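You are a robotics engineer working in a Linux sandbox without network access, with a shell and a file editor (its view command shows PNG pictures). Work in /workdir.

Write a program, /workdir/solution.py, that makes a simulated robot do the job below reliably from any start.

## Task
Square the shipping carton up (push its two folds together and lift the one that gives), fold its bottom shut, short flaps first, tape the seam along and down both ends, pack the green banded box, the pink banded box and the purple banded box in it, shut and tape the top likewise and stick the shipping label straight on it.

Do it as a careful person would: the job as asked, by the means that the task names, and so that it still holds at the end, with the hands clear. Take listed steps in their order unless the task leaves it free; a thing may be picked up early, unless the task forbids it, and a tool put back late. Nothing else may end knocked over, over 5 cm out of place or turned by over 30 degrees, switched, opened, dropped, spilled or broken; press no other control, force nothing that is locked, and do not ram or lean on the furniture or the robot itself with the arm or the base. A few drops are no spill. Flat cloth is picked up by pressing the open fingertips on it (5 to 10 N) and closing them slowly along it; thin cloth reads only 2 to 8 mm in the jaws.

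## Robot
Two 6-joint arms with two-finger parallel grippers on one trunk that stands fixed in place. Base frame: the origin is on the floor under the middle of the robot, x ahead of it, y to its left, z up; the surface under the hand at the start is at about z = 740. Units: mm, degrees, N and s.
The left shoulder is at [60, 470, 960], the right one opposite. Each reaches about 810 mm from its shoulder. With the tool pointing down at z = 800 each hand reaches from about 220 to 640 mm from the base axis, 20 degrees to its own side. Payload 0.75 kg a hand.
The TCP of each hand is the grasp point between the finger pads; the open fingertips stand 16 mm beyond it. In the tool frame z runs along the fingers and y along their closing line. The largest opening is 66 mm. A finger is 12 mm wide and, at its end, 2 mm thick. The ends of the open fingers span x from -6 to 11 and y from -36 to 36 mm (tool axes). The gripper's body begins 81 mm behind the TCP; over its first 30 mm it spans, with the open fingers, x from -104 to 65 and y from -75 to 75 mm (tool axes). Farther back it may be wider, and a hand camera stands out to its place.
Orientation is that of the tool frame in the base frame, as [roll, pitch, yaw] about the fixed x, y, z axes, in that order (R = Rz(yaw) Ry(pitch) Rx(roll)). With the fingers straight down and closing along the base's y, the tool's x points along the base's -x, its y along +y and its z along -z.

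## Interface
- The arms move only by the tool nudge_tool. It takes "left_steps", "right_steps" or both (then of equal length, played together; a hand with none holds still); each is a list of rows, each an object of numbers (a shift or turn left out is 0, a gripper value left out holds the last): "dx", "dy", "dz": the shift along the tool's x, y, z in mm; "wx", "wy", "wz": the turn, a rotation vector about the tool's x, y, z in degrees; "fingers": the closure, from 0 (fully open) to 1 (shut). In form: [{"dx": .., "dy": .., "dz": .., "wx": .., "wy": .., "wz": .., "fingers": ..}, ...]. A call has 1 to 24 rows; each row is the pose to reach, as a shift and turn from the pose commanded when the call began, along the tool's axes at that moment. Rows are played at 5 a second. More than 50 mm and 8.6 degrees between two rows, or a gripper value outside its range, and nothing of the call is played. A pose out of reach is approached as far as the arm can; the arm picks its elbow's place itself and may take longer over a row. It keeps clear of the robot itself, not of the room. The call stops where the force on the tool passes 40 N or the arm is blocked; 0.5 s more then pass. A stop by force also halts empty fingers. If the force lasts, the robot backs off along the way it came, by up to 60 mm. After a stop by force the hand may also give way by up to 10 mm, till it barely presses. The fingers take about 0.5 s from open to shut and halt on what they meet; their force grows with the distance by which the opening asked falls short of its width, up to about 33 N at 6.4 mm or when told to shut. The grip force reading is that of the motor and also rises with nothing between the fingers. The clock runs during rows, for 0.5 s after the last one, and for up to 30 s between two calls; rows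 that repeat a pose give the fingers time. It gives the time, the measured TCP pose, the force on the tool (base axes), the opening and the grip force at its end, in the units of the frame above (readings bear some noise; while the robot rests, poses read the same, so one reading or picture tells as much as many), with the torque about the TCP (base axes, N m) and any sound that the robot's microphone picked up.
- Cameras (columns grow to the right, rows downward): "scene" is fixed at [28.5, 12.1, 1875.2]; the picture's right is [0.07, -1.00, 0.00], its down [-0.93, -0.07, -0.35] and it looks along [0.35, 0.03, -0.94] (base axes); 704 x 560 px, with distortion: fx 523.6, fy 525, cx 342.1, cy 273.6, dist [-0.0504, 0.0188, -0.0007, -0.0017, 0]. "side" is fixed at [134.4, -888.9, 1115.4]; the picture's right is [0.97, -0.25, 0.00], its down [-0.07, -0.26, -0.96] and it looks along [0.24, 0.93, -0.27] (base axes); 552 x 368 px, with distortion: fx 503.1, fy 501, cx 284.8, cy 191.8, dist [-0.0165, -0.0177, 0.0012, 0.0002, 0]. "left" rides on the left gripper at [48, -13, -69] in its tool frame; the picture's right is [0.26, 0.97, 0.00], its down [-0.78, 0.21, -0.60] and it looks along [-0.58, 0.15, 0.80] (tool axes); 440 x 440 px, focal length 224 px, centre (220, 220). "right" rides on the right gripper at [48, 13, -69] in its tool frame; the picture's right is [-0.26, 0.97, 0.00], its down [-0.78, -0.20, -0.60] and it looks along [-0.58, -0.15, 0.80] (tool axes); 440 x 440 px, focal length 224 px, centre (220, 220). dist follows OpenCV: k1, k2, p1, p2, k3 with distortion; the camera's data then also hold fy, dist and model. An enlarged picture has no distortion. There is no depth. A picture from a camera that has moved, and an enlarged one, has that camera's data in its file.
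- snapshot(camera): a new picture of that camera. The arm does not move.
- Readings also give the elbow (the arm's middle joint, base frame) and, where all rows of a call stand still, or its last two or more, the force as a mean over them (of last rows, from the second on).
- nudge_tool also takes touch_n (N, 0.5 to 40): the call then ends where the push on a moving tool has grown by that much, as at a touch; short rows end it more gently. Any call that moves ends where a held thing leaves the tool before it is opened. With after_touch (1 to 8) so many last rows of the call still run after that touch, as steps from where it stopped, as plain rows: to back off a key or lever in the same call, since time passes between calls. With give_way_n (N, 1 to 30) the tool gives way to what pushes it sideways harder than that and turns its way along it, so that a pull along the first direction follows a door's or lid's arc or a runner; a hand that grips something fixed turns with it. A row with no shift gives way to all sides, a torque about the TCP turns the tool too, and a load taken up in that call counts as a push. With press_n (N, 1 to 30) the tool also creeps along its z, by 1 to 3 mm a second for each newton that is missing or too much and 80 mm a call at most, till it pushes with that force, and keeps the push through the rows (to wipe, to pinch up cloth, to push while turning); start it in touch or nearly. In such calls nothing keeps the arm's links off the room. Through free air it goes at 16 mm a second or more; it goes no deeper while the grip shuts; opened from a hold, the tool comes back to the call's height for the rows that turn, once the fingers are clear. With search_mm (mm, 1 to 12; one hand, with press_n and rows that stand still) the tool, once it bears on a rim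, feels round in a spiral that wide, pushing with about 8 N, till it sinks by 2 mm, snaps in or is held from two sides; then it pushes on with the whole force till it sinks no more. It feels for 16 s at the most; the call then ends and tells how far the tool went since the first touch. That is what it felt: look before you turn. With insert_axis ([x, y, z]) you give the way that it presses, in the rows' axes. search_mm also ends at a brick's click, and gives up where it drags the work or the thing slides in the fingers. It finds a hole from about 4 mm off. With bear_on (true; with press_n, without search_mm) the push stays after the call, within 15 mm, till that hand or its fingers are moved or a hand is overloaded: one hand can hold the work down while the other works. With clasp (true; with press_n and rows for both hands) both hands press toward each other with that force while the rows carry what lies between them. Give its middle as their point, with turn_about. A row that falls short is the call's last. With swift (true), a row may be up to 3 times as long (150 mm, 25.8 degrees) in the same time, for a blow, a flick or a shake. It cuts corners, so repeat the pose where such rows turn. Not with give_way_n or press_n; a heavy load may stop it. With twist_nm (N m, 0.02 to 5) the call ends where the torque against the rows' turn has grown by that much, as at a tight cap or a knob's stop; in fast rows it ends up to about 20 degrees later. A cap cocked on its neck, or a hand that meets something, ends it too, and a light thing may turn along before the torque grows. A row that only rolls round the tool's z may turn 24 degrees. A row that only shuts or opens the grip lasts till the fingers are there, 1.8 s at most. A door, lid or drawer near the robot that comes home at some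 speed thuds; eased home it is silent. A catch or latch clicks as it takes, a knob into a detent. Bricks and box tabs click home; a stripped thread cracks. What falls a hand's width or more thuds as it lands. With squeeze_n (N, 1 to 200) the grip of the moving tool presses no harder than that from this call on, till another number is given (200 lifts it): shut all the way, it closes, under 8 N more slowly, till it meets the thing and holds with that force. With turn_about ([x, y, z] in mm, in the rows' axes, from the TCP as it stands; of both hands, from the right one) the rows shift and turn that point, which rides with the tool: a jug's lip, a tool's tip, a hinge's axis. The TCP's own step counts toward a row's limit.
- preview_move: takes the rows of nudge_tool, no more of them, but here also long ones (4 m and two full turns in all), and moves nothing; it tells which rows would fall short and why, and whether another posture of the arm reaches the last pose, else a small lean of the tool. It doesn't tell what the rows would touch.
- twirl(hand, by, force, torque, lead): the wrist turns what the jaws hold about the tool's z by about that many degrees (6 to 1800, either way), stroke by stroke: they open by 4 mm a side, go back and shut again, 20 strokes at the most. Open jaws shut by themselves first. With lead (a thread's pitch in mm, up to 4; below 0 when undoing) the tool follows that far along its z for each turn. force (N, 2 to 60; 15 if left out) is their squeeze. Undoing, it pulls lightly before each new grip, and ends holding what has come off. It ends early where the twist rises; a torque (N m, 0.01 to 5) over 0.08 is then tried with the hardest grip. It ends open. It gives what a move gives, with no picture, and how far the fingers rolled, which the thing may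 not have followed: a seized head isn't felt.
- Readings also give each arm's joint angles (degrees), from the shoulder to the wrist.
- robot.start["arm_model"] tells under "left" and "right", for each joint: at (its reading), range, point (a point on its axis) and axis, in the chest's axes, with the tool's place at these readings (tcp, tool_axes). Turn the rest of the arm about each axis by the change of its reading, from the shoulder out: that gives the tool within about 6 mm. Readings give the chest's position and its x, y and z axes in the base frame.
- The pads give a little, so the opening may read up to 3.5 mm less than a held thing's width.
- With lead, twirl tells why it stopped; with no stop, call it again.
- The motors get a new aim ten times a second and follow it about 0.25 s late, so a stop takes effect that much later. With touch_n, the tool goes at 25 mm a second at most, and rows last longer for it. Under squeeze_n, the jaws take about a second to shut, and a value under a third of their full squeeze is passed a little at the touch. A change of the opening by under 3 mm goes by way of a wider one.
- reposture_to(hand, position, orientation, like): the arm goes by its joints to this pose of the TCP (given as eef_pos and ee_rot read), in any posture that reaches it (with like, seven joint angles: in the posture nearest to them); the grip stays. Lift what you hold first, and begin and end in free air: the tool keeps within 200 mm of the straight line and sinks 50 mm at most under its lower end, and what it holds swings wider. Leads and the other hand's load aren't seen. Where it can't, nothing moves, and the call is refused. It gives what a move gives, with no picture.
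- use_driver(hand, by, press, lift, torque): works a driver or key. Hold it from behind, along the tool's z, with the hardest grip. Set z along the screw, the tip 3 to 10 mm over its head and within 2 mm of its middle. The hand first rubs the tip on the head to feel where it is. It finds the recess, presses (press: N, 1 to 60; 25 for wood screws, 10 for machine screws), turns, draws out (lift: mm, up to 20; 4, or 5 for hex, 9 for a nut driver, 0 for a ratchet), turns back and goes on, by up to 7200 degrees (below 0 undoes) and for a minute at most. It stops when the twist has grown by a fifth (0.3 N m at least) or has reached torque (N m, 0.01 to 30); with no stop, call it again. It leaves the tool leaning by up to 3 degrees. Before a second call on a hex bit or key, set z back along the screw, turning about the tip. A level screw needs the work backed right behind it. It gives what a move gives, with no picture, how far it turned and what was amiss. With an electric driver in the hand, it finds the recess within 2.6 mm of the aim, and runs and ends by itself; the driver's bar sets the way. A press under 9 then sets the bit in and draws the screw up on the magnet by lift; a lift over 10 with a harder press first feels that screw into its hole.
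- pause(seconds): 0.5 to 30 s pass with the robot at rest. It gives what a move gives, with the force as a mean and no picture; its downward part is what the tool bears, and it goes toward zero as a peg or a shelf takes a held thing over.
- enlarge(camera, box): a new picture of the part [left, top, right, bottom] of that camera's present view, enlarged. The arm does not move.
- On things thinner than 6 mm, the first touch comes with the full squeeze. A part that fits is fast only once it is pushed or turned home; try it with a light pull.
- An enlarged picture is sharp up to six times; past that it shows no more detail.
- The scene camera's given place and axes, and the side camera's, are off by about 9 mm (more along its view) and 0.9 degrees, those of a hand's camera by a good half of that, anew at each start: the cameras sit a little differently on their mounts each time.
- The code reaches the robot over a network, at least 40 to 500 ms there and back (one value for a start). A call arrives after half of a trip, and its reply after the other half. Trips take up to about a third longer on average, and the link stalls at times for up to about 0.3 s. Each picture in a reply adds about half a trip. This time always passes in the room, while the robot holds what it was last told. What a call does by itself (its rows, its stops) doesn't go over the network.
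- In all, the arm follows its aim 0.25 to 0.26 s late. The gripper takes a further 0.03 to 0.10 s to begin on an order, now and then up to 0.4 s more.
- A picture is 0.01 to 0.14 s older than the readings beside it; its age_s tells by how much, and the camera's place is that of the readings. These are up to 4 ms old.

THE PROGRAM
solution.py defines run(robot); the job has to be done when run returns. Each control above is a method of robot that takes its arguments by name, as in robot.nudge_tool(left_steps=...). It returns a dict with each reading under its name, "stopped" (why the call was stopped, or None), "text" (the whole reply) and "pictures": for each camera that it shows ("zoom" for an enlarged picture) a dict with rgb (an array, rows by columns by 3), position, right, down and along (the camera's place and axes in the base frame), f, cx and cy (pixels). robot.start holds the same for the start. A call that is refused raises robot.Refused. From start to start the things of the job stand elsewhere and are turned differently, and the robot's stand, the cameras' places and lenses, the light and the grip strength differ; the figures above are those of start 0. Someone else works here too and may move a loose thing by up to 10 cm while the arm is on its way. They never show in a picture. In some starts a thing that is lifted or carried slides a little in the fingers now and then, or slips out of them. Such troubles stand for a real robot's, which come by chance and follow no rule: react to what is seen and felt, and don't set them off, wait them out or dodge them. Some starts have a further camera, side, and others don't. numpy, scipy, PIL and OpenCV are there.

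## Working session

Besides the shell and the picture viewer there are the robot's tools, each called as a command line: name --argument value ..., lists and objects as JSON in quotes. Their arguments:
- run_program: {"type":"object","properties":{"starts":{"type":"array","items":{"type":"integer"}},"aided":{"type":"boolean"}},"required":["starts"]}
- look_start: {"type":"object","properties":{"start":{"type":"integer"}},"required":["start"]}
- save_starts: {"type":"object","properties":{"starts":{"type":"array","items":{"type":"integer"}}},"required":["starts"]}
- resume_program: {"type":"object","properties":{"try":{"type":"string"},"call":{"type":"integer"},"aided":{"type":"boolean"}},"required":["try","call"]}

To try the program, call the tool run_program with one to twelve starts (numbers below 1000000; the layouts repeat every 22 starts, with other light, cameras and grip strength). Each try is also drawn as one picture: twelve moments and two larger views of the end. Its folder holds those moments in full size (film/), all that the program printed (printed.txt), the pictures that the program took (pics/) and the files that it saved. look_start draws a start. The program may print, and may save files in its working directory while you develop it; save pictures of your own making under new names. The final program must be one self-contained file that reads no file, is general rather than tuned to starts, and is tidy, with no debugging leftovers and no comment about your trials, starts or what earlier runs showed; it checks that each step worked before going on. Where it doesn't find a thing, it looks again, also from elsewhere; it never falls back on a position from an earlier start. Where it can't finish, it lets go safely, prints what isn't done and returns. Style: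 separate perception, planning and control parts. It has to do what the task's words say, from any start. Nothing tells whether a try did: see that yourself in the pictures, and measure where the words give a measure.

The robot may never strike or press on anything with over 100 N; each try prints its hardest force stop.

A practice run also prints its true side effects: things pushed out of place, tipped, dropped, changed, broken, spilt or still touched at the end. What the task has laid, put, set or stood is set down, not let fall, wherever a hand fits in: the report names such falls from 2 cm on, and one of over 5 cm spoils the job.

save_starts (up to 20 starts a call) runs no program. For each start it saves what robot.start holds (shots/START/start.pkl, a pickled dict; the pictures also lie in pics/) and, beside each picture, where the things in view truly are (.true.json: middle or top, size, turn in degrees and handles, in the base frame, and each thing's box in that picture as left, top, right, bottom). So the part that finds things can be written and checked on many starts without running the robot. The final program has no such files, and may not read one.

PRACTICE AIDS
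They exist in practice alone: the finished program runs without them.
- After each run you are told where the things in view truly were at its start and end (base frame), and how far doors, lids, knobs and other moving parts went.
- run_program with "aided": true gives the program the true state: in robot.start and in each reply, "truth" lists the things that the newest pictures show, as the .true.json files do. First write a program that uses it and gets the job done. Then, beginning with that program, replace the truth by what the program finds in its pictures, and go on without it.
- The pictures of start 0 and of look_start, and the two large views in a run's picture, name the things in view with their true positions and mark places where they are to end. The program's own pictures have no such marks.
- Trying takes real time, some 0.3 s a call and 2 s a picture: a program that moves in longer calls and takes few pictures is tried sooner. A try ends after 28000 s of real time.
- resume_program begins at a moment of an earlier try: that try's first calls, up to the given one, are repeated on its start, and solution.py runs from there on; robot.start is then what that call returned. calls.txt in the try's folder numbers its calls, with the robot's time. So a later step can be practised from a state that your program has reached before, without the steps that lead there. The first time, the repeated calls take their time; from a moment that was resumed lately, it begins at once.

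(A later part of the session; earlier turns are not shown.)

```bash
cd /workdir && cat src/a_geometry.py src/b_things.py
```

```text
from functools import lru_cache

import cv2
import numpy as np
from scipy.optimize import least_squares
from scipy.spatial.transform import Rotation

# ---------------------------------------------------------------------------
# Geometry and kinematics (mm, degrees, base frame)
# ---------------------------------------------------------------------------
HANDS = ("left", "right")
X, Y, Z = np.eye(3)
TABLE = 740.0
TIP = 16.0                      # the fingertips beyond the TCP
UPPER_ARM = np.array([60.0, 0.0, 300.0])
FOREARM, WRIST = 300.0, 200.0
SHOULDER = {"left": np.array([60.0, 470.0, 960.0]), "right": np.array([60.0, -470.0, 960.0])}
MIRROR = {"left": -1.0, "right": 1.0}
JOINT_LOW = np.array([-175.0, -104.0, 2.0, -175.0, -105.0, -175.0])
JOINT_HIGH = np.array([175.0, 70.0, 178.0, 175.0, 126.0, 175.0])
FLANGE = np.array([[0.0, 0.0, 1.0], [0.0, 1.0, 0.0], [-1.0, 0.0, 0.0]])


class Trouble(Exception):
    """A step of the job could not be done."""


def vec(*values):
    return np.array(values, float)


def unit(v):
    return np.asarray(v, float) / np.linalg.norm(v)


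def sin(deg):
    return np.sin(np.radians(deg))


def cos(deg):
    return np.cos(np.radians(deg))


def heading(v):
    return np.degrees(np.arctan2(v[1], v[0]))


def wrap(deg, period=360.0):
    return (deg + period / 2) % period - period / 2


def rot_x(deg):
    c, s = cos(deg), sin(deg)
    return np.array([[1, 0, 0], [0, c, -s], [0, s, c]])


def rot_y(deg):
    c, s = cos(deg), sin(deg)
    return np.array([[c, 0, s], [0, 1, 0], [-s, 0, c]])


def rot_z(deg):
    c, s = cos(deg), sin(deg)
    return np.array([[c, -s, 0], [s, c, 0], [0, 0, 1]])


def from_rotvec(deg):
    return cv2.Rodrigues(np.radians(np.asarray(deg, float)))[0]


def to_rotvec(R):
    return Rotation.from_matrix(R).as_rotvec(degrees=True)


def aim(azimuth, down, roll=0.0):
    """Tool axes with the fingers toward an azimuth and so far below level; at roll 0 they close level."""
    return rot_z(azimuth) @ rot_y(90 + down) @ rot_z(roll)


class Pose:
    """A place and three axes."""

    def __init__(self, p=(0, 0, 0), R=None):
        self.p = np.array(p, float)
        self.R = np.eye(3) if R is None else np.array(R, float)

    def __matmul__(self, other):
        if isinstance(other, Pose):
            return Pose(self.p + self.R @ other.p, self.R @ other.R)
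        return self.p + np.asarray(other, float) @ self.R.T

    def inverse(self):
        return Pose(-self.R.T @ self.p, self.R.T)

    def shifted(self, d):
        return Pose(self.p + np.asarray(d, float), self.R)

    def turned(self, R, about):
        return Pose(np.asarray(about) + R @ (self.p - about), R @ self.R)

    def toward(self, other, t):
        return Pose(self.p + (other.p - self.p) * t, self.R @ from_rotvec(to_rotvec(self.R.T @ other.R) * t))

    def gap(self, other):
        return np.linalg.norm(other.p - self.p), np.linalg.norm(to_rotvec(self.R.T @ other.R))


def tip_at(point, R, across=0.0):
    """The TCP pose that puts the fingertips (or the point `across` mm along the tool's y) on a point."""
    return Pose(np.asarray(point, float) - R @ vec(0, across, TIP), R)


def arm_points(hand, q):
    """The elbow, the wrist's centre and the tool's axes."""
    s = MIRROR[hand]
    upper = rot_z(s * q[0]) @ rot_y(q[1])
    fore = upper @ rot_y(q[2] - 90)
    elbow = SHOULDER[hand] + upper @ UPPER_ARM
    return elbow, elbow + fore[:, 0] * FOREARM, fore @ rot_x(s * q[3]) @ rot_y(q[4]) @ rot_x(s * q[5]) @ FLANGE


def forward(hand, q):
    _, wrist, R = arm_points(hand, q)
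    return Pose(wrist + WRIST * R[:, 2], R)


def flip_wrist(q):
    return q * vec(1, 1, 1, 1, -1, 1) + vec(0, 0, 0, 180, 0, 180)


def inverse(hand, pose, near=None):
    """The joint angles for a TCP pose, in the posture nearest to `near`; None beyond the arm's length."""
    w = pose.p - WRIST * pose.R[:, 2] - SHOULDER[hand]
    flat, reach, upper = np.hypot(w[0], w[1]), np.linalg.norm(w), np.linalg.norm(UPPER_ARM)
    c = (reach ** 2 + upper ** 2 - FOREARM ** 2) / (2 * reach * upper)
    if abs(c) > 1:
        return None
    rise = np.degrees(np.arctan2(w[2], flat) + np.arccos(c))
    slope = heading((flat - upper * cos(rise), w[2] - upper * sin(rise)))
    lean = 90 - rise - heading((UPPER_ARM[2], UPPER_ARM[0]))
    M = (rot_z(heading(w)) @ rot_y(-slope)).T @ pose.R @ FLANGE.T
    s = MIRROR[hand]
    q = vec(s * heading(w), lean, 90 - slope - lean, s * heading((-M[2, 0], M[1, 0])),
            np.degrees(np.arccos(np.clip(M[0, 0], -1, 1))), s * heading((M[0, 2], M[0, 1])))
    if near is None:
        return q
    options = [near + wrap(c - near) for c in (q, flip_wrist(q))]
    return min(options, key=lambda c: np.abs(c - near).sum())


def jacobian(hand, q, point):
    """How a point that rides with the tool moves (mm) for one radian at each joint."""
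    s = MIRROR[hand]
    elbow, wrist, R = arm_points(hand, q)
    level, along = rot_z(s * q[0]) @ Y, (wrist - elbow) / FOREARM
    bend = from_rotvec(along * s * q[3]) @ level
    joints = ((s * Z, SHOULDER[hand]), (level, SHOULDER[hand]), (level, elbow),
              (s * along, wrist), (bend, wrist), (s * R[:, 2], wrist))
    return np.array([np.cross(axis, point - origin) for axis, origin in joints]).T


def joint_margin(q):
    return -180.0 if q is None else min((q - JOINT_LOW).min(), (JOINT_HIGH - q).min())



# ---------------------------------------------------------------------------
# The things of the job, each as a list of convex solids (arrays of corners)
# ---------------------------------------------------------------------------
CARD = 3.5                      # thickness of the carton's board
HALF_LENGTH, HALF_WIDTH = 120.0, 82.5       # inside the walls
SHORT_HINGE, LONG_HINGE, FLAP = 60.7, 64.5, 84.0
LID = LONG_HINGE + CARD / 2     # from the carton's middle to a shut end's outer face
FLAT_SHEAR = 2.0
OPEN, SHORTS_IN, SPRUNG, SHUT = (0, 0), (90, 0), (90, 53), (90, 90)     # folds of an end's short and long flaps
BOARDS = TABLE + 6.0            # the boards on which goods and tools stand
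BOX = vec(146.0, 56.0, 108.0)
BAND = 29.0                     # half the width of a box's band
LABEL = vec(114.0, 76.0)
FEEDER_TOP = 821.0
ROLLER, NOSE = vec(137, -54, 29), vec(147, -54, 0)      # of the tape gun, as it lies on its board
ROLLER_RADIUS = 13.0


def block(xs, ys, zs):
    return np.array([(x, y, z) for x in xs for y in ys for z in zs], float)


def drum(centre, radius, zs):
    return np.array([(centre[0] + radius * cos(a), centre[1] + radius * sin(a), z)
                     for a in range(0, 360, 12) for z in zs])


def level(x, y, z, azimuth):
    return Pose((x, y, z), rot_z(azimuth))


@lru_cache(maxsize=64)
def carton_solids(shear=90.0, upper=(0, 0), lower=(0, 0)):
    """Walls and flaps about the carton's middle, x along the long walls and z through the open ends.

    `shear` is the angle between the walls; `upper` and `lower` tell how far the (short, long) flaps are folded in.
    """
    side = vec(-cos(shear), sin(shear), 0) * HALF_WIDTH
    corners = [X * HALF_LENGTH - side, X * HALF_LENGTH + side, side - X * HALF_LENGTH, -side - X * HALF_LENGTH]
    solids = []
    for k in range(4):
        a, b = corners[k], corners[(k + 1) % 4]
        half, hinge = np.linalg.norm(b - a) / 2, (SHORT_HINGE, LONG_HINGE)[k % 2]
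        wall = level(*(a + b) / 2, heading(b - a) - 90)
        solids.append(wall @ block((0, CARD), (-half - CARD / 2, half + CARD / 2), (-hinge, hinge)))
        for end, folds in ((1, upper), (-1, lower)):
            flap = wall @ Pose((CARD / 2, 0, end * hinge), rot_y(-end * folds[k % 2]))
            solids.append(flap @ block((-CARD / 2, CARD / 2), (1.5 - half, half - 1.5), (0, end * FLAP)))
    return solids


def lying(x, y, azimuth, shear):
    """The frame of a carton that lies on a long wall."""
    return Pose((x, y, TABLE + CARD + HALF_WIDTH * sin(shear)), rot_z(azimuth) @ rot_x(90))


class Carton:
    """A state of the standing carton: how far the (short, long) flaps of its upper and lower end are folded."""

    def __init__(self, upper, lower):
        self.upper, self.lower = upper, lower
        self.height = TABLE + (LID if lower == SHUT else LONG_HINGE + FLAP)      # of its middle

    def pose(self, x, y, azimuth):
        return level(x, y, self.height, azimuth)

    def model(self, numbers):
        return placed(self.pose(*numbers[:3]), carton_solids(numbers[3], self.upper, self.lower))


def placed(pose, solids):
    return [pose @ solid for solid in solids]


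GUN_SOLIDS = [np.vstack([block((-152, -30), (-30.5, -10.5), (16, 42)), block((-156, -27), (-26.5, -14.5), (12, 46))]),
              drum((33, 6.5), 54, (6, 54))]
BOX_TOP = [block((-half, half), (-BOX[1] / 2, BOX[1] / 2), (BOX[2],)) for half in (BOX[0] / 2, BAND)]
LABEL_FACE = [block((-LABEL[0] / 2, LABEL[0] / 2), (-LABEL[1] / 2, LABEL[1] / 2), (0,))]


def hand_solids(width):
    """The fingers, the gripper's body and its cameras in the tool frame."""
    fingers = [np.vstack([block((-3, 12), (s * (width / 2 - 1), s * (width / 2 + 4)), (TIP + 1,)),
                          block((-30, 30), (s * (width / 2 - 1), s * (width / 2 + 42)), (-59, -70))]) for s in (1, -1)]
    return fingers + [block((-35, 35), (-76, 76), (-81, -125)), block((35, 65), (-26, 26), (-60, -100)),
                      block((-104, -35), (-22, 22), (-96, -140))]


class Obstacle:
    """A level block, for keeping clear of it."""

    def __init__(self, pose, xs, ys, top):
        self.pose, self.low, self.high = pose, vec(xs[0], ys[0], -np.inf), vec(xs[1], ys[1], top - pose.p[2])

    def distance(self, points):
        local = (points - self.pose.p) @ self.pose.R
        beyond = np.maximum(self.low - local, local - self.high)
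        return (np.linalg.norm(np.maximum(beyond, 0), axis=-1) + np.minimum(beyond.max(axis=-1), 0)).min(axis=-1)


ROBOT_PLATE = Obstacle(Pose(), (-500, 190), (-700, 700), 800)


def obstacles(boxes, gun, label):
    """What stands round the carton's working space, from the (x, y, azimuth) of the boxes, the gun and the label."""
    frames = [level(x, y, 0, azimuth) for x, y, azimuth in boxes]
    gun, label = (level(x, y, 0, azimuth) for x, y, azimuth in (gun, label))
    return ([Obstacle(frame, (-73, 73), (-28, 28), BOARDS + BOX[2]) for frame in frames]
            + [Obstacle(frame, (-95, 95), (-50, 50), BOARDS) for frame in frames]
            + [Obstacle(gun @ level(33, 6.5, 0, turn), (-54, 54), (-22, 22), 804) for turn in (0, 45, 90, 135)]
            + [Obstacle(gun, (-156, -27), (-32, -9), 792), Obstacle(label, (-160, 190), (-75, 215), BOARDS), ROBOT_PLATE])
```

```bash
cd /workdir && cat src/c_perception.py
```

```text
# ---------------------------------------------------------------------------
# Perception: fitting the outlines of the things to pictures
# ---------------------------------------------------------------------------
def camera_pose(picture):
    axes = np.c_[picture["right"], picture["down"], picture["along"]]
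    return Pose(picture["position"], Rotation.from_matrix(axes).as_matrix())


def nudged(pose, change):
    """A pose shifted and turned in its own axes by six small numbers."""
    return pose @ Pose(change[:3], from_rotvec(change[3:6]))


class View:
    """A picture without distortion, the pose of its camera, and which of its pixels show the robot."""

    def __init__(self, picture, camera):
        self.camera, self.focal, self.centre = camera, picture["f"], vec(picture["cx"], picture["cy"]) - 0.5
        self.logs = np.log(cv2.GaussianBlur(picture["rgb"].astype(np.float32), (0, 0), 0.8) + 10)
        self.hidden = np.zeros(self.logs.shape[:2], np.uint8)

    def depth(self, points):
        return np.maximum((points - self.camera.p) @ self.camera.R[:, 2], 10.0)

    def project(self, points):
        across = (points - self.camera.p) @ self.camera.R[:, :2]
        return self.centre + self.focal * across / self.depth(points)[..., None]

    def cover(self, solids):
        """The pixels that these solids take up."""
        mask = np.zeros_like(self.hidden)
        for solid in solids:
            hull = cv2.convexHull(np.clip(self.project(solid) * 8, -1e5, 1e5).round().astype(np.int32))
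            cv2.fillConvexPoly(mask, hull, 1, shift=3)
        return mask

    def hide(self, solids, margin):
        self.hidden |= cv2.dilate(self.cover(solids), np.ones((2 * margin + 1,) * 2, np.uint8))

    def tint(self, mix):
        """The picture as a mix of the logarithms of red, green and blue, or as all three; NaN where hidden."""
        return np.where(self.hidden[..., None], np.float32(np.nan), self.logs) @ np.float32(mix)


def contrast(inner, outer, colours):
    """The step down from a thing to its background in one tint, or the size of the step in all colours."""
    return np.linalg.norm(inner - outer, axis=-1) if colours else inner - outer


def sample(image, pixels):
    """The values at these pixels (an array with two or three axes), NaN outside the image."""
    places = np.clip(pixels, -1e4, 1e4).astype(np.float32).reshape(len(pixels), -1, 2)
    values = cv2.remap(image, places, None, cv2.INTER_LINEAR, borderValue=(np.nan,) * 4)
    return values.reshape(pixels.shape[:-1] + image.shape[2:])


BLEED = 0.5                     # pixels by which a bright thing seems larger than it is
WARM, BLUE = (1, -0.5, -0.5), (0, 0, 1)      # tints in which a thing stands out from what is round it
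ANY_COLOUR = np.eye(3)


class Outline:
    """Points along the silhouette of some solids in a view, and the edges that the picture shows near them."""

    def __init__(self, view, solids, spacing=6.0):
        self.view = view
        corners, ends, shares, start = np.vstack(solids), [], [], 0
        pixels = view.project(corners)
        for solid in solids:
            hull = start + cv2.convexHull(np.float32(pixels[start:start + len(solid)]), returnPoints=False)[:, 0]
            start += len(solid)
            for a, b in zip(hull, np.roll(hull, -1)):
                count = int(np.linalg.norm(corners[a] - corners[b]) / spacing + 0.3)
                ends += [(a, b)] * count
                shares += list((np.arange(count) + 0.5) / max(count, 1))
        self.ends, self.shares = np.array(ends), np.array(shares)[:, None]
        along = pixels[self.ends[:, 1]] - pixels[self.ends[:, 0]]
        self.normals = along[:, ::-1] * (1, -1) / (np.linalg.norm(along, axis=1, keepdims=True) + 1e-9)
        beside = view.project(self.points(corners))[:, None] + self.normals[:, None] * vec(2, 4)[:, None]
        if np.ptp(corners[:, 2]) > 0.1:                     # a flat pattern shows its inner edges too
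            self.keep(~(sample(np.float32(view.cover(solids)), beside) > 0.1).any(axis=1))
        self.total = len(self.ends)
        self.found = None

    def keep(self, chosen):
        self.ends, self.shares, self.normals = self.ends[chosen], self.shares[chosen], self.normals[chosen]

    def points(self, corners):
        return corners[self.ends[:, 0]] * (1 - self.shares) + corners[self.ends[:, 1]] * self.shares

    def seek(self, corners, image, reach):
        """Look `reach` mm to both sides of each point for the step down from the thing to its background."""
        points = self.points(corners)
        pixels, scale = self.view.project(points), self.view.focal / self.view.depth(points)
        offsets = np.linspace(-1, 1, 61) * np.maximum(reach * scale, 2.0)[:, None]
        half = np.maximum(1.3, offsets[:, 1:2] - offsets[:, :1])
        inner, outer = (sample(image, pixels[:, None] + self.normals[:, None] * (offsets + s)[..., None])
                        for s in (-half, half))
        steps = contrast(inner, outer, image.ndim == 3)
        visible = np.isfinite(steps[:, 30])
        steps = np.nan_to_num(steps) * (1 - 0.25 * (reach > 5) * abs(np.linspace(-1, 1, 61)))
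        best, rows = steps.argmax(axis=1), np.arange(len(points))
        self.visible = visible.sum()
        good = (visible | (reach > 5)) & (steps[rows, best] > 0.1) & (best > 0) & (best < 60)
        self.found = (pixels + self.normals * (offsets[rows, best][:, None] - BLEED * (image.ndim == 2)))[good]
        self.scale = scale[good]
        self.keep(good)
        return self

    def misfit(self, corners):
        """How far (mm) the points lie outside the edges that were found."""
        return ((self.view.project(self.points(corners)) - self.found) * self.normals).sum(axis=1) / self.scale


def robust_fit(misfit, guess, prior, spread, tolerance):
    """The numbers near `prior` that make most of the misfits smaller than the tolerance."""
    def cost(x):
        errors = misfit(x)
        return np.r_[errors / np.sqrt(1 + (errors / tolerance) ** 2) / 3.0, (x - prior) / spread]
    return least_squares(cost, guess, max_nfev=8).x


class Sighting:
    """A fitted thing: its numbers, the share of its outline that was in sight and the share of that which fits."""

    def __init__(self, numbers, in_sight, fitting):
        self.numbers, self.in_sight, self.fitting = numbers, in_sight, fitting

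    def sure(self, in_sight=0.45, fitting=0.55):
        return self.in_sight >= in_sight and self.fitting >= fitting


def refine(view, model, guess, spread, tint=WARM, reaches=(14, 7, 4, 3)):
    """Fit model(numbers) -> solids to the view, from a guess that is about as close as the first reach."""
    image, numbers = view.tint(tint), np.array(guess, float)
    for reach in reaches:
        solids = model(numbers)
        outline = Outline(view, solids).seek(np.vstack(solids), image, reach)
        if len(outline.ends) < 8:
            return Sighting(numbers, 0.0, 0.0)
        numbers = robust_fit(lambda x: outline.misfit(np.vstack(model(x))), numbers, guess, spread, reach / 3)
    close = np.abs(outline.misfit(np.vstack(model(numbers)))) < 2.0
    return Sighting(numbers, outline.visible / outline.total, close.sum() / outline.visible)


def search(view, model, guess, shift, turn, tint=WARM, step=7.0, turn_step=4.0):
    """The best of the model's places (its numbers begin with x, y and azimuth) on a grid round a guess."""
    image = cv2.GaussianBlur(view.tint(tint), (0, 0), 1.0)
    offsets = np.arange(-(shift // step), shift // step + 1) * step
    grid = block(offsets, offsets, (0,))
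    best = (-np.inf, None)
    for angle in np.arange(-(turn // turn_step), turn // turn_step + 1) * turn_step:
        numbers = np.array(guess, float)
        numbers[2] += angle
        solids = model(numbers)
        outline = Outline(view, solids, 12.0)
        points = outline.points(np.vstack(solids))
        pixels = view.project(points + grid[:, None])
        across = outline.normals * (0.8 * step * view.focal / view.depth(points))[:, None]
        steps = contrast(sample(image, pixels - across), sample(image, pixels + across), image.ndim == 3)
        scores = np.nan_to_num(np.tanh(steps / 0.4), nan=0.2).mean(axis=1)
        if scores.max() > best[0]:
            numbers[:2] += grid[scores.argmax(), :2]
            best = (scores.max(), numbers)
    return best[1]


def locate(view, model, guess, spread, shift, turn, tint=WARM):
    """Find a thing that lies within `shift` mm and `turn` degrees of a guess."""
    return refine(view, model, search(view, model, guess, shift, turn, tint), spread, tint)


def flat_carton(numbers):
    return placed(lying(*numbers, FLAT_SHEAR), carton_solids(FLAT_SHEAR))


def lying_carton(numbers):
    return placed(lying(*numbers), carton_solids(numbers[3]))


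def standing_on(height, solids):
    """The model of a rigid thing that stands level; its numbers are x, y and azimuth."""
    return lambda numbers: placed(level(numbers[0], numbers[1], height, numbers[2]), solids)


gun_model, box_model = standing_on(BOARDS, GUN_SOLIDS), standing_on(BOARDS, BOX_TOP)
label_model = standing_on(FEEDER_TOP, LABEL_FACE)
# How a band's logarithms of red, green and blue differ from those of the brown beside it
BAND_TONES = {"green": vec(-0.78, -0.18, -0.15), "pink": vec(0.1, -0.05, 0.37), "purple": vec(-0.56, -0.59, 0.09)}


def spot_box(view, colour, near, shift, top=BOARDS + BOX[2]):
    """The place within `shift` of a point that looks most like the top of the box with this band, and how unlike."""
    offsets = np.arange(-shift, shift + 1, 5.0)
    grid = block(offsets, offsets, (0,))
    spots = np.vstack([block((-67, -35, 35, 67), (-22, 22), (0,)), block((-23, 0, 23), (-22, 22), (0,))])
    logs = view.tint(ANY_COLOUR)
    best = (np.inf, None)
    for angle in range(0, 180, 6):
        seen = sample(logs, view.project(level(*near[:2], top, angle) @ spots + grid[:, None]))
        brown = seen[:, :8].mean(axis=1, keepdims=True)
        errors = seen - brown - np.outer(np.arange(len(spots)) >= 8, BAND_TONES[colour])
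        errors -= 0.6 * errors.mean(axis=2, keepdims=True)
        costs = np.linalg.norm(errors, axis=2).mean(axis=1) + np.maximum(0.4 - brown[:, 0] @ WARM, 0)
        costs = np.nan_to_num(costs, nan=np.inf)
        if costs.min() < best[0]:
            best = (costs.min(), vec(*(near[:2] + grid[costs.argmin(), :2]), angle))
    return best[::-1]


class HandShot:
    """A hand camera's view, with the joint readings and the camera's stated mount."""

    def __init__(self, hand, view, angles, mount):
        self.hand, self.view, self.angles, self.mount = hand, view, angles, mount


def calibrate(scene, shots, carton):
    """How the arms and cameras differ from their stated build, from views of the flat carton, whose place is fitted too.

    Gives the carton's numbers, the scene camera's error, each hand's (base, joint offsets, mount error)
    and the share of the outlines that fits.
    """
    stated = scene.camera
    first = {"left": 9, "right": 27}
    prior = np.r_[carton, np.zeros(42)]
    arm_spread = [4.0] * 3 + [0.25] * 3 + [0.5] * 3 + [2.0] * 3 + [4.0] * 3 + [0.4] * 3
    spread = np.r_[30, 30, 3, 6, 6, 10, [0.6] * 3, arm_spread * 2]
    views = [scene] + [shot.view for shot in shots]
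    images = [view.tint(WARM) for view in views]

    def errors(x):
        return {h: (nudged(Pose(SHOULDER[h]), x[k:k + 6]) @ Pose(-SHOULDER[h]), x[k + 6:k + 12], x[k + 12:k + 18])
                for h, k in first.items()}

    def arrange(x):
        scene.camera, arms = nudged(stated, x[3:9]), errors(x)
        for shot in shots:
            base, offset, mount = arms[shot.hand]
            shot.view.camera = nudged(base @ forward(shot.hand, shot.angles + offset) @ shot.mount, mount)
        return flat_carton(x[:3])

    def misfit(x):
        corners = np.vstack(arrange(x))
        return np.concatenate([outline.misfit(corners) for outline in outlines])

    numbers = prior
    for reach in (50, 35, 20, 10, 5, 4):
        solids = arrange(numbers)
        outlines = [Outline(view, solids).seek(np.vstack(solids), image, reach) for view, image in zip(views, images)]
        numbers = robust_fit(misfit, numbers, prior, spread, reach / 2.5)
    fitting = (np.abs(misfit(numbers)) < 2.5).sum() / sum(outline.visible for outline in outlines)
    return numbers[:3], numbers[3:9], errors(numbers), fitting
```

```bash
cd /workdir && cat src/d_planning.py
```

```text
# ---------------------------------------------------------------------------
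# Planning: where the hands go
# ---------------------------------------------------------------------------
class Stop:
    """A waypoint: a pose, a finger closure, and a push (N) that the point `at` (tool frame) is to exert there."""

    def __init__(self, pose, fingers=None, push=(0, 0, 0), at=(0, 0, TIP)):
        self.pose, self.fingers, self.push, self.at = pose, fingers, np.array(push, float), np.array(at, float)

    def toward(self, other, t):
        return Stop(self.pose.toward(other.pose, t), other.fingers, self.push + (other.push - self.push) * t, other.at)

    def shifted(self, d):
        return Stop(self.pose.shifted(d), self.fingers, self.push, self.at)


SIDE = {"left": 1.0, "right": -1.0}
REST = {h: tip_at((320, s * 320, 1080), aim(-s * 50, 70)) for h, s in SIDE.items()}       # beside the carton
TUCKED = {h: tip_at((150, s * 190, 1010), aim(-s * 72, 85)) for h, s in SIDE.items()}     # out of the scene camera's way
# The tool's azimuth, pitch and roll, and the camera's distance, for the views that calibrate each arm
CALIBRATION_VIEWS = {
    "left": ((-100, 30, -150, 340), (-80, 30, 180, 340), (-160, 105, -150, 270), (0, 60, -60, 340),
             (20, 30, 180, 340), (-20, 30, 180, 340), (100, 105, -90, 270), (-120, 75, -30, 270)),
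    "right": ((120, 60, 60, 340), (80, 60, -90, 340), (0, 45, 150, 270), (20, 30, 180, 340),
              (0, 30, 180, 340), (-160, 105, 180, 270), (100, 45, 180, 270), (80, 30, 180, 340))}


def looking_at(point, R, mount, distance):
    """The TCP pose with these axes whose camera has the point a little above its picture's middle."""
    return Pose(point - R @ (mount @ (unit((0, -0.25, 1)) * distance)), R)


def closure(width):
    return 1 - width / 66.0


def touch(frame, point, normal, R, force=0.0, width=0.0):
    """The shut fingertips, or one of the open ones, pressing on a point of a face (all given in a frame)."""
    contact = vec(4.5, width / 2 + 1 if width else 0, TIP)
    clear = np.abs(R.T @ normal) @ vec(6.5, 1 if width else 2, 0)
    return Stop(frame @ Pose(point + normal * clear - R @ contact, R), closure(width), -frame.R @ normal * force, contact)


def flap_spot(out, angle, reach, side, gap=0.0):
    """A point of an upper flap's outer face and its normal; `out` points from the carton's middle to the flap's wall."""
    half, hinge = (HALF_LENGTH, SHORT_HINGE) if out[0] else (HALF_WIDTH, LONG_HINGE)
    normal = out * cos(angle) + Z * sin(angle)
    along = Z * cos(angle) - out * sin(angle)
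    return out * (half + CARD / 2) + Z * hinge + along * reach + normal * (CARD / 2 + gap) + np.cross(Z, out) * side, normal


# -- Squaring
FLAT_HEIGHTS = {"left": 10.0, "right": 12.5}            # of the flat carton's upper face, above the table


def dragging(place, force=0.0, lift=0.0):
    """Both fingertips on the flat carton at an (x, y, azimuth)."""
    frame = level(place[0], place[1], TABLE, place[2])
    return tuple(touch(frame, vec(s * 125, 0, FLAT_HEIGHTS[h] + lift), Z, rot_z(-place[2]) @ aim(-s * 90, 75), force)
                 for h, s in SIDE.items())


class Squaring:
    """The fingertips at the two folds of a flat carton. Lengths run from the middle of the wall that stays down."""

    LEFT_FOLD, RIGHT_FOLD, SLIDE = 126.0, -287.0, -110.0
    HEIGHTS = {"left": TABLE + 3.5, "right": TABLE + 8.7}

    def __init__(self, place):
        self.frame = level(place[0], place[1], 0, place[2]) @ Pose((HALF_WIDTH, 0, 0))

    def finger(self, hand, along, height, pitch, push=(0, 0)):
        pose = self.frame @ tip_at((along, 0, height), aim(90 + 90 * SIDE[hand], pitch))
        return Stop(pose, 1, self.frame.R @ vec(push[0], 0, push[1]))

    def at_folds(self, heights, out=0.0, force=0.0, rise=0.0):
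        """Pushing the folds together, the right one raised by `rise`."""
        span = np.sqrt((self.LEFT_FOLD - self.RIGHT_FOLD) ** 2 - (rise + 7 * (rise > 0)) ** 2)
        pitch = np.interp(rise, (0, 20, 45, 70), (75, 72, 66, 64))
        return (self.finger("left", self.LEFT_FOLD + out, heights["left"], 90, (-force, 0)),
                self.finger("right", self.LEFT_FOLD - span - out, heights["right"] + rise, pitch, (force, 0)))

    def opened(self, angle, force, out=0.0):
        """The walls at this angle to each other; past square the carton rolls over its right lower edge."""
        slide = np.interp(angle, (32, 55), (0, self.SLIDE))
        reach = np.interp(angle, (60, 85), (165, 153))
        left_pitch, right_pitch = np.interp(angle, (45, 85), (88, 46)), np.interp(angle, (30, 88), (64, 60))
        roll = max(0, angle - 92)
        wall = angle - roll
        edge = vec(slide - HALF_LENGTH, TABLE + 4)
        left = edge + 2 * HALF_LENGTH * vec(cos(roll), sin(roll)) + (4 + out, 11 * cos(left_pitch) - 2.5 + out)
        off = 4 * vec(sin(wall), cos(wall)) if reach < 160 else vec(3, 0)
        right = edge + reach * vec(-cos(wall), sin(wall)) - off - (out, 0)
        push = unit(right - left) * force
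        return self.finger("left", *left, left_pitch, push), self.finger("right", *right, right_pitch, -push)


def skin(solids):
    """Corners of the solids and points between them."""
    return np.vstack([(solid[:, None] + solid[None]).reshape(-1, 3) / 2 for solid in solids])


def squaring_place(round_it):
    """The place for the flat carton, near the middle between the arms, that leaves the hands most room."""
    hand = np.unique(skin(hand_solids(0)).round(), axis=0)
    plan = Squaring((0, 0, 0))
    stops = plan.at_folds(plan.HEIGHTS, out=12) + plan.opened(35, 0) + plan.opened(60, 0) + plan.opened(85, 0)
    hands = np.vstack([stop.pose @ hand for stop in stops])
    rim = np.vstack([block(np.linspace(-204, 204, 15), (-149, 149), (TABLE,)),
                     block((-204, 204), np.linspace(-149, 149, 11), (TABLE,))])
    tall = [thing for thing in round_it if thing.high[2] > BOARDS]
    low = np.vstack([rim, stops[0].pose @ vec(0, 0, TIP)])
    places = block(range(368, 419, 10), range(0, 71, 7), range(72, 109, 6))
    scores = []
    for x, y, azimuth in places:
        frame = level(x, y, 0, azimuth)
        room = min(min(thing.distance(frame @ hands) for thing in tall), 15,
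                   min(thing.distance(frame @ low) for thing in round_it) + 8)
        scores.append(room - 0.03 * np.hypot(x - 378, y - 30) - 0.15 * abs(azimuth - 90))
    return places[np.argmax(scores)]


# -- Moving the carton between the hands
FOLDING_PLACE, PACKING_PLACE, TAPING_PLACE = vec(385, 20, 90), vec(365, 80, 90), vec(355, -25, 148)
TURNING_PLACE = vec(378, 5, 90)
END_WALL = HALF_LENGTH + CARD + 1


def carrying(pose, force=0.0, out=0.0, lift=0.0):
    """The shut fingertips on the two short walls of the standing carton, above its centre of gravity."""
    turn = (heading(pose.R[:, 0]), (90, 148))
    azimuths = {"left": np.interp(*turn, (-95, -73)), "right": np.interp(*turn, (90, 115))}
    return tuple(Stop(tip_at(pose @ vec(s * (END_WALL + out), 0, 32 + lift), aim(azimuths[h], 55)), 1,
                      -s * force * pose.R[:, 0]) for h, s in SIDE.items())


def tipping(pose, angle, force=0.0, out=0.0, lift=0.0):
    """Half-open fingers on the short walls of a carton that is `angle` into a quarter turn away from the robot.

    The pose is that of the carton's middle, level whatever the carton does.
    """
    frame = pose @ Pose(R=rot_x(angle - 45))
    return tuple(Stop((frame @ tip_at((s * (END_WALL + out), 0, 24), aim(90 + 90 * s, 52))).shifted(Z * lift), 0.45,
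                      -s * force * pose.R[:, 0]) for h, s in SIDE.items())


def tipped_height(solids, angle):
    """The height of the middle of a carton that rests on the table, `angle` into a quarter turn."""
    return TABLE - (np.vstack(solids) @ rot_x(angle)[2]).min()


# -- Folding
def on_short_flaps(pose, angle, force=0.0, gap=0.0, reach=None):
    """Both hands from the robot's side on the short flaps; they follow them well into the empty carton."""
    reach = reach or np.interp(angle, (30, 60, 135), (60, 50, 32))
    R = aim(-90, np.interp(angle, (30, 100), (65, 80)))
    return tuple(touch(pose, *flap_spot(s * X, angle, reach, -s * 8, gap), R, force) for s in SIDE.values())


def on_far_flap(pose, angle, force=0.0, gap=0.0):
    return touch(pose, *flap_spot(-Y, angle, 64, 42, gap), aim(165, 35), force)


def on_near_flap(pose, angle, force=0.0, gap=0.0):
    R = aim(-50, 62) if pose.p[2] < TABLE + FLAP else aim(-35, 45)
    return touch(pose, *flap_spot(Y, angle, 64, 35, gap), R, force)


def on_left_flap(pose, angle, force=0.0, gap=0.0, roll=0.0, width=66.0, side_force=0.0):
    """One finger of the open left hand on the short flap; rolled, the other finger draws the near long flap in."""
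    reach = np.interp(angle, (30, 90), (46, 36))
    stop = touch(pose, *flap_spot(X, angle, reach, 42, gap), aim(180, 30, -roll), force, width)
    return Stop(stop.pose, stop.fingers, stop.push - pose.R @ Y * side_force, stop.at)


def on_right_flap(pose, angle, force=0.0, gap=0.0):
    return touch(pose, *flap_spot(-X, angle, 46, 25, gap), aim(0, 30), force)


# -- Taping
GUN_GRIP = Pose((-51, -20.5, 25), aim(0, 58, 180))      # the TCP in the gun's frame
GUN_WEIGHT, GUN_CENTRE = 2.6, vec(20, -12, 29)
ON_END, ON_TOP = HALF_LENGTH + CARD + ROLLER_RADIUS, LID + ROLLER_RADIUS     # where the roller's axle runs


def raising_gun(gun, grip, clear=0.0):
    """TCP poses that stand the lying gun up on its nose, and one in the air from which it reaches the carton."""
    nose, azimuth = gun @ NOSE, heading(gun.R[:, 0])

    def held(pitch, yaw, at):
        R = rot_z(yaw) @ rot_y(pitch)
        return Pose(at - R @ NOSE, R) @ grip
    pivot = [held(60 * t, azimuth - (azimuth + 15) * t * t, nose + X * (470 - nose[0]) * t + Z * clear * min(1, 3 * t))
             for t in np.linspace(0, 1, 7)]
    return pivot, held(70, -60, vec(460, nose[1] + 10, BOARDS + 64))


def rolling(pose, grip, x, z, lean, push=(0, 0), y=0.0):
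    """The gun over the carton's seam with its roller at (x, z), the handle leaning back by `lean`."""
    forward_axis = -(sin(lean) * X + cos(lean) * Z)
    R = np.c_[forward_axis, np.cross(Y, forward_axis), Y]
    gun = pose @ Pose(vec(x, y, z) - R @ ROLLER, R)
    return Stop(gun @ grip, None, pose.R @ vec(push[0], 0, push[1]), grip.inverse() @ ROLLER)


def astride_seam(pose, height, force=0.0):
    """The open left hand with one finger on each long flap."""
    return Stop(pose @ tip_at((25, 0, LID + 2 + height), aim(180, 55)), 0, -Z * force)


def beside_seam(pose, height, force=0.0):
    return Stop(pose @ tip_at((30, -58, LID + 3 + height), aim(115, 40)), 1, -Z * force)


# -- Packing
BOX_WEIGHT = 2.0
SLOTS = (-1, 1, 0)              # along the carton: the two outer boxes go in first


def box_frame(place):
    """A box's frame, with x the way along it that points away from the left shoulder."""
    outward = heading(place[:2] - SHOULDER["left"][:2])
    return level(place[0], place[1], BOARDS, outward + wrap(place[2] - outward, 180))


def box_grip(lean=0.0):
    return Pose((14, 0, 102), rot_x(lean) @ aim(0, 74))


def in_slot(pose, grip, slot, height, dip=0.0, back=0.0, tilt=15.0):
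    """A box above its slot. It dips its far corner to pass the flaps, and tilts its foot toward the carton's end."""
    box = Pose((back, 0, height)).turned(rot_y(-dip), vec(back - BOX[0] / 2, 0, height))
    box = box.turned(rot_x(slot * tilt), vec(0, -BOX[1] / 2 * slot, height))
    return pose @ level((84 if tilt else 70) * slot, 0, 2 * CARD - LID, -90) @ box @ grip


# -- Labelling
LABEL_PLACE = Pose((0, 42, LID))                # on the near long flap, its long side along the seam


def pinching(frame, x, z, pitch, width):
    """The fingers, one above the other, at a point over a label's middle line."""
    R = aim(0, pitch, 90)
    return Stop(frame @ Pose(vec(x, 0, z) - R @ vec(4.5, 0, TIP), R), closure(width))


def dabbing(frame, x, height, force=0.0):
    """The half-open left hand on the label."""
    return Stop(touch(frame, vec(x, 0, height), Z, aim(165, 60)).pose, 0.45, -Z * force)
```

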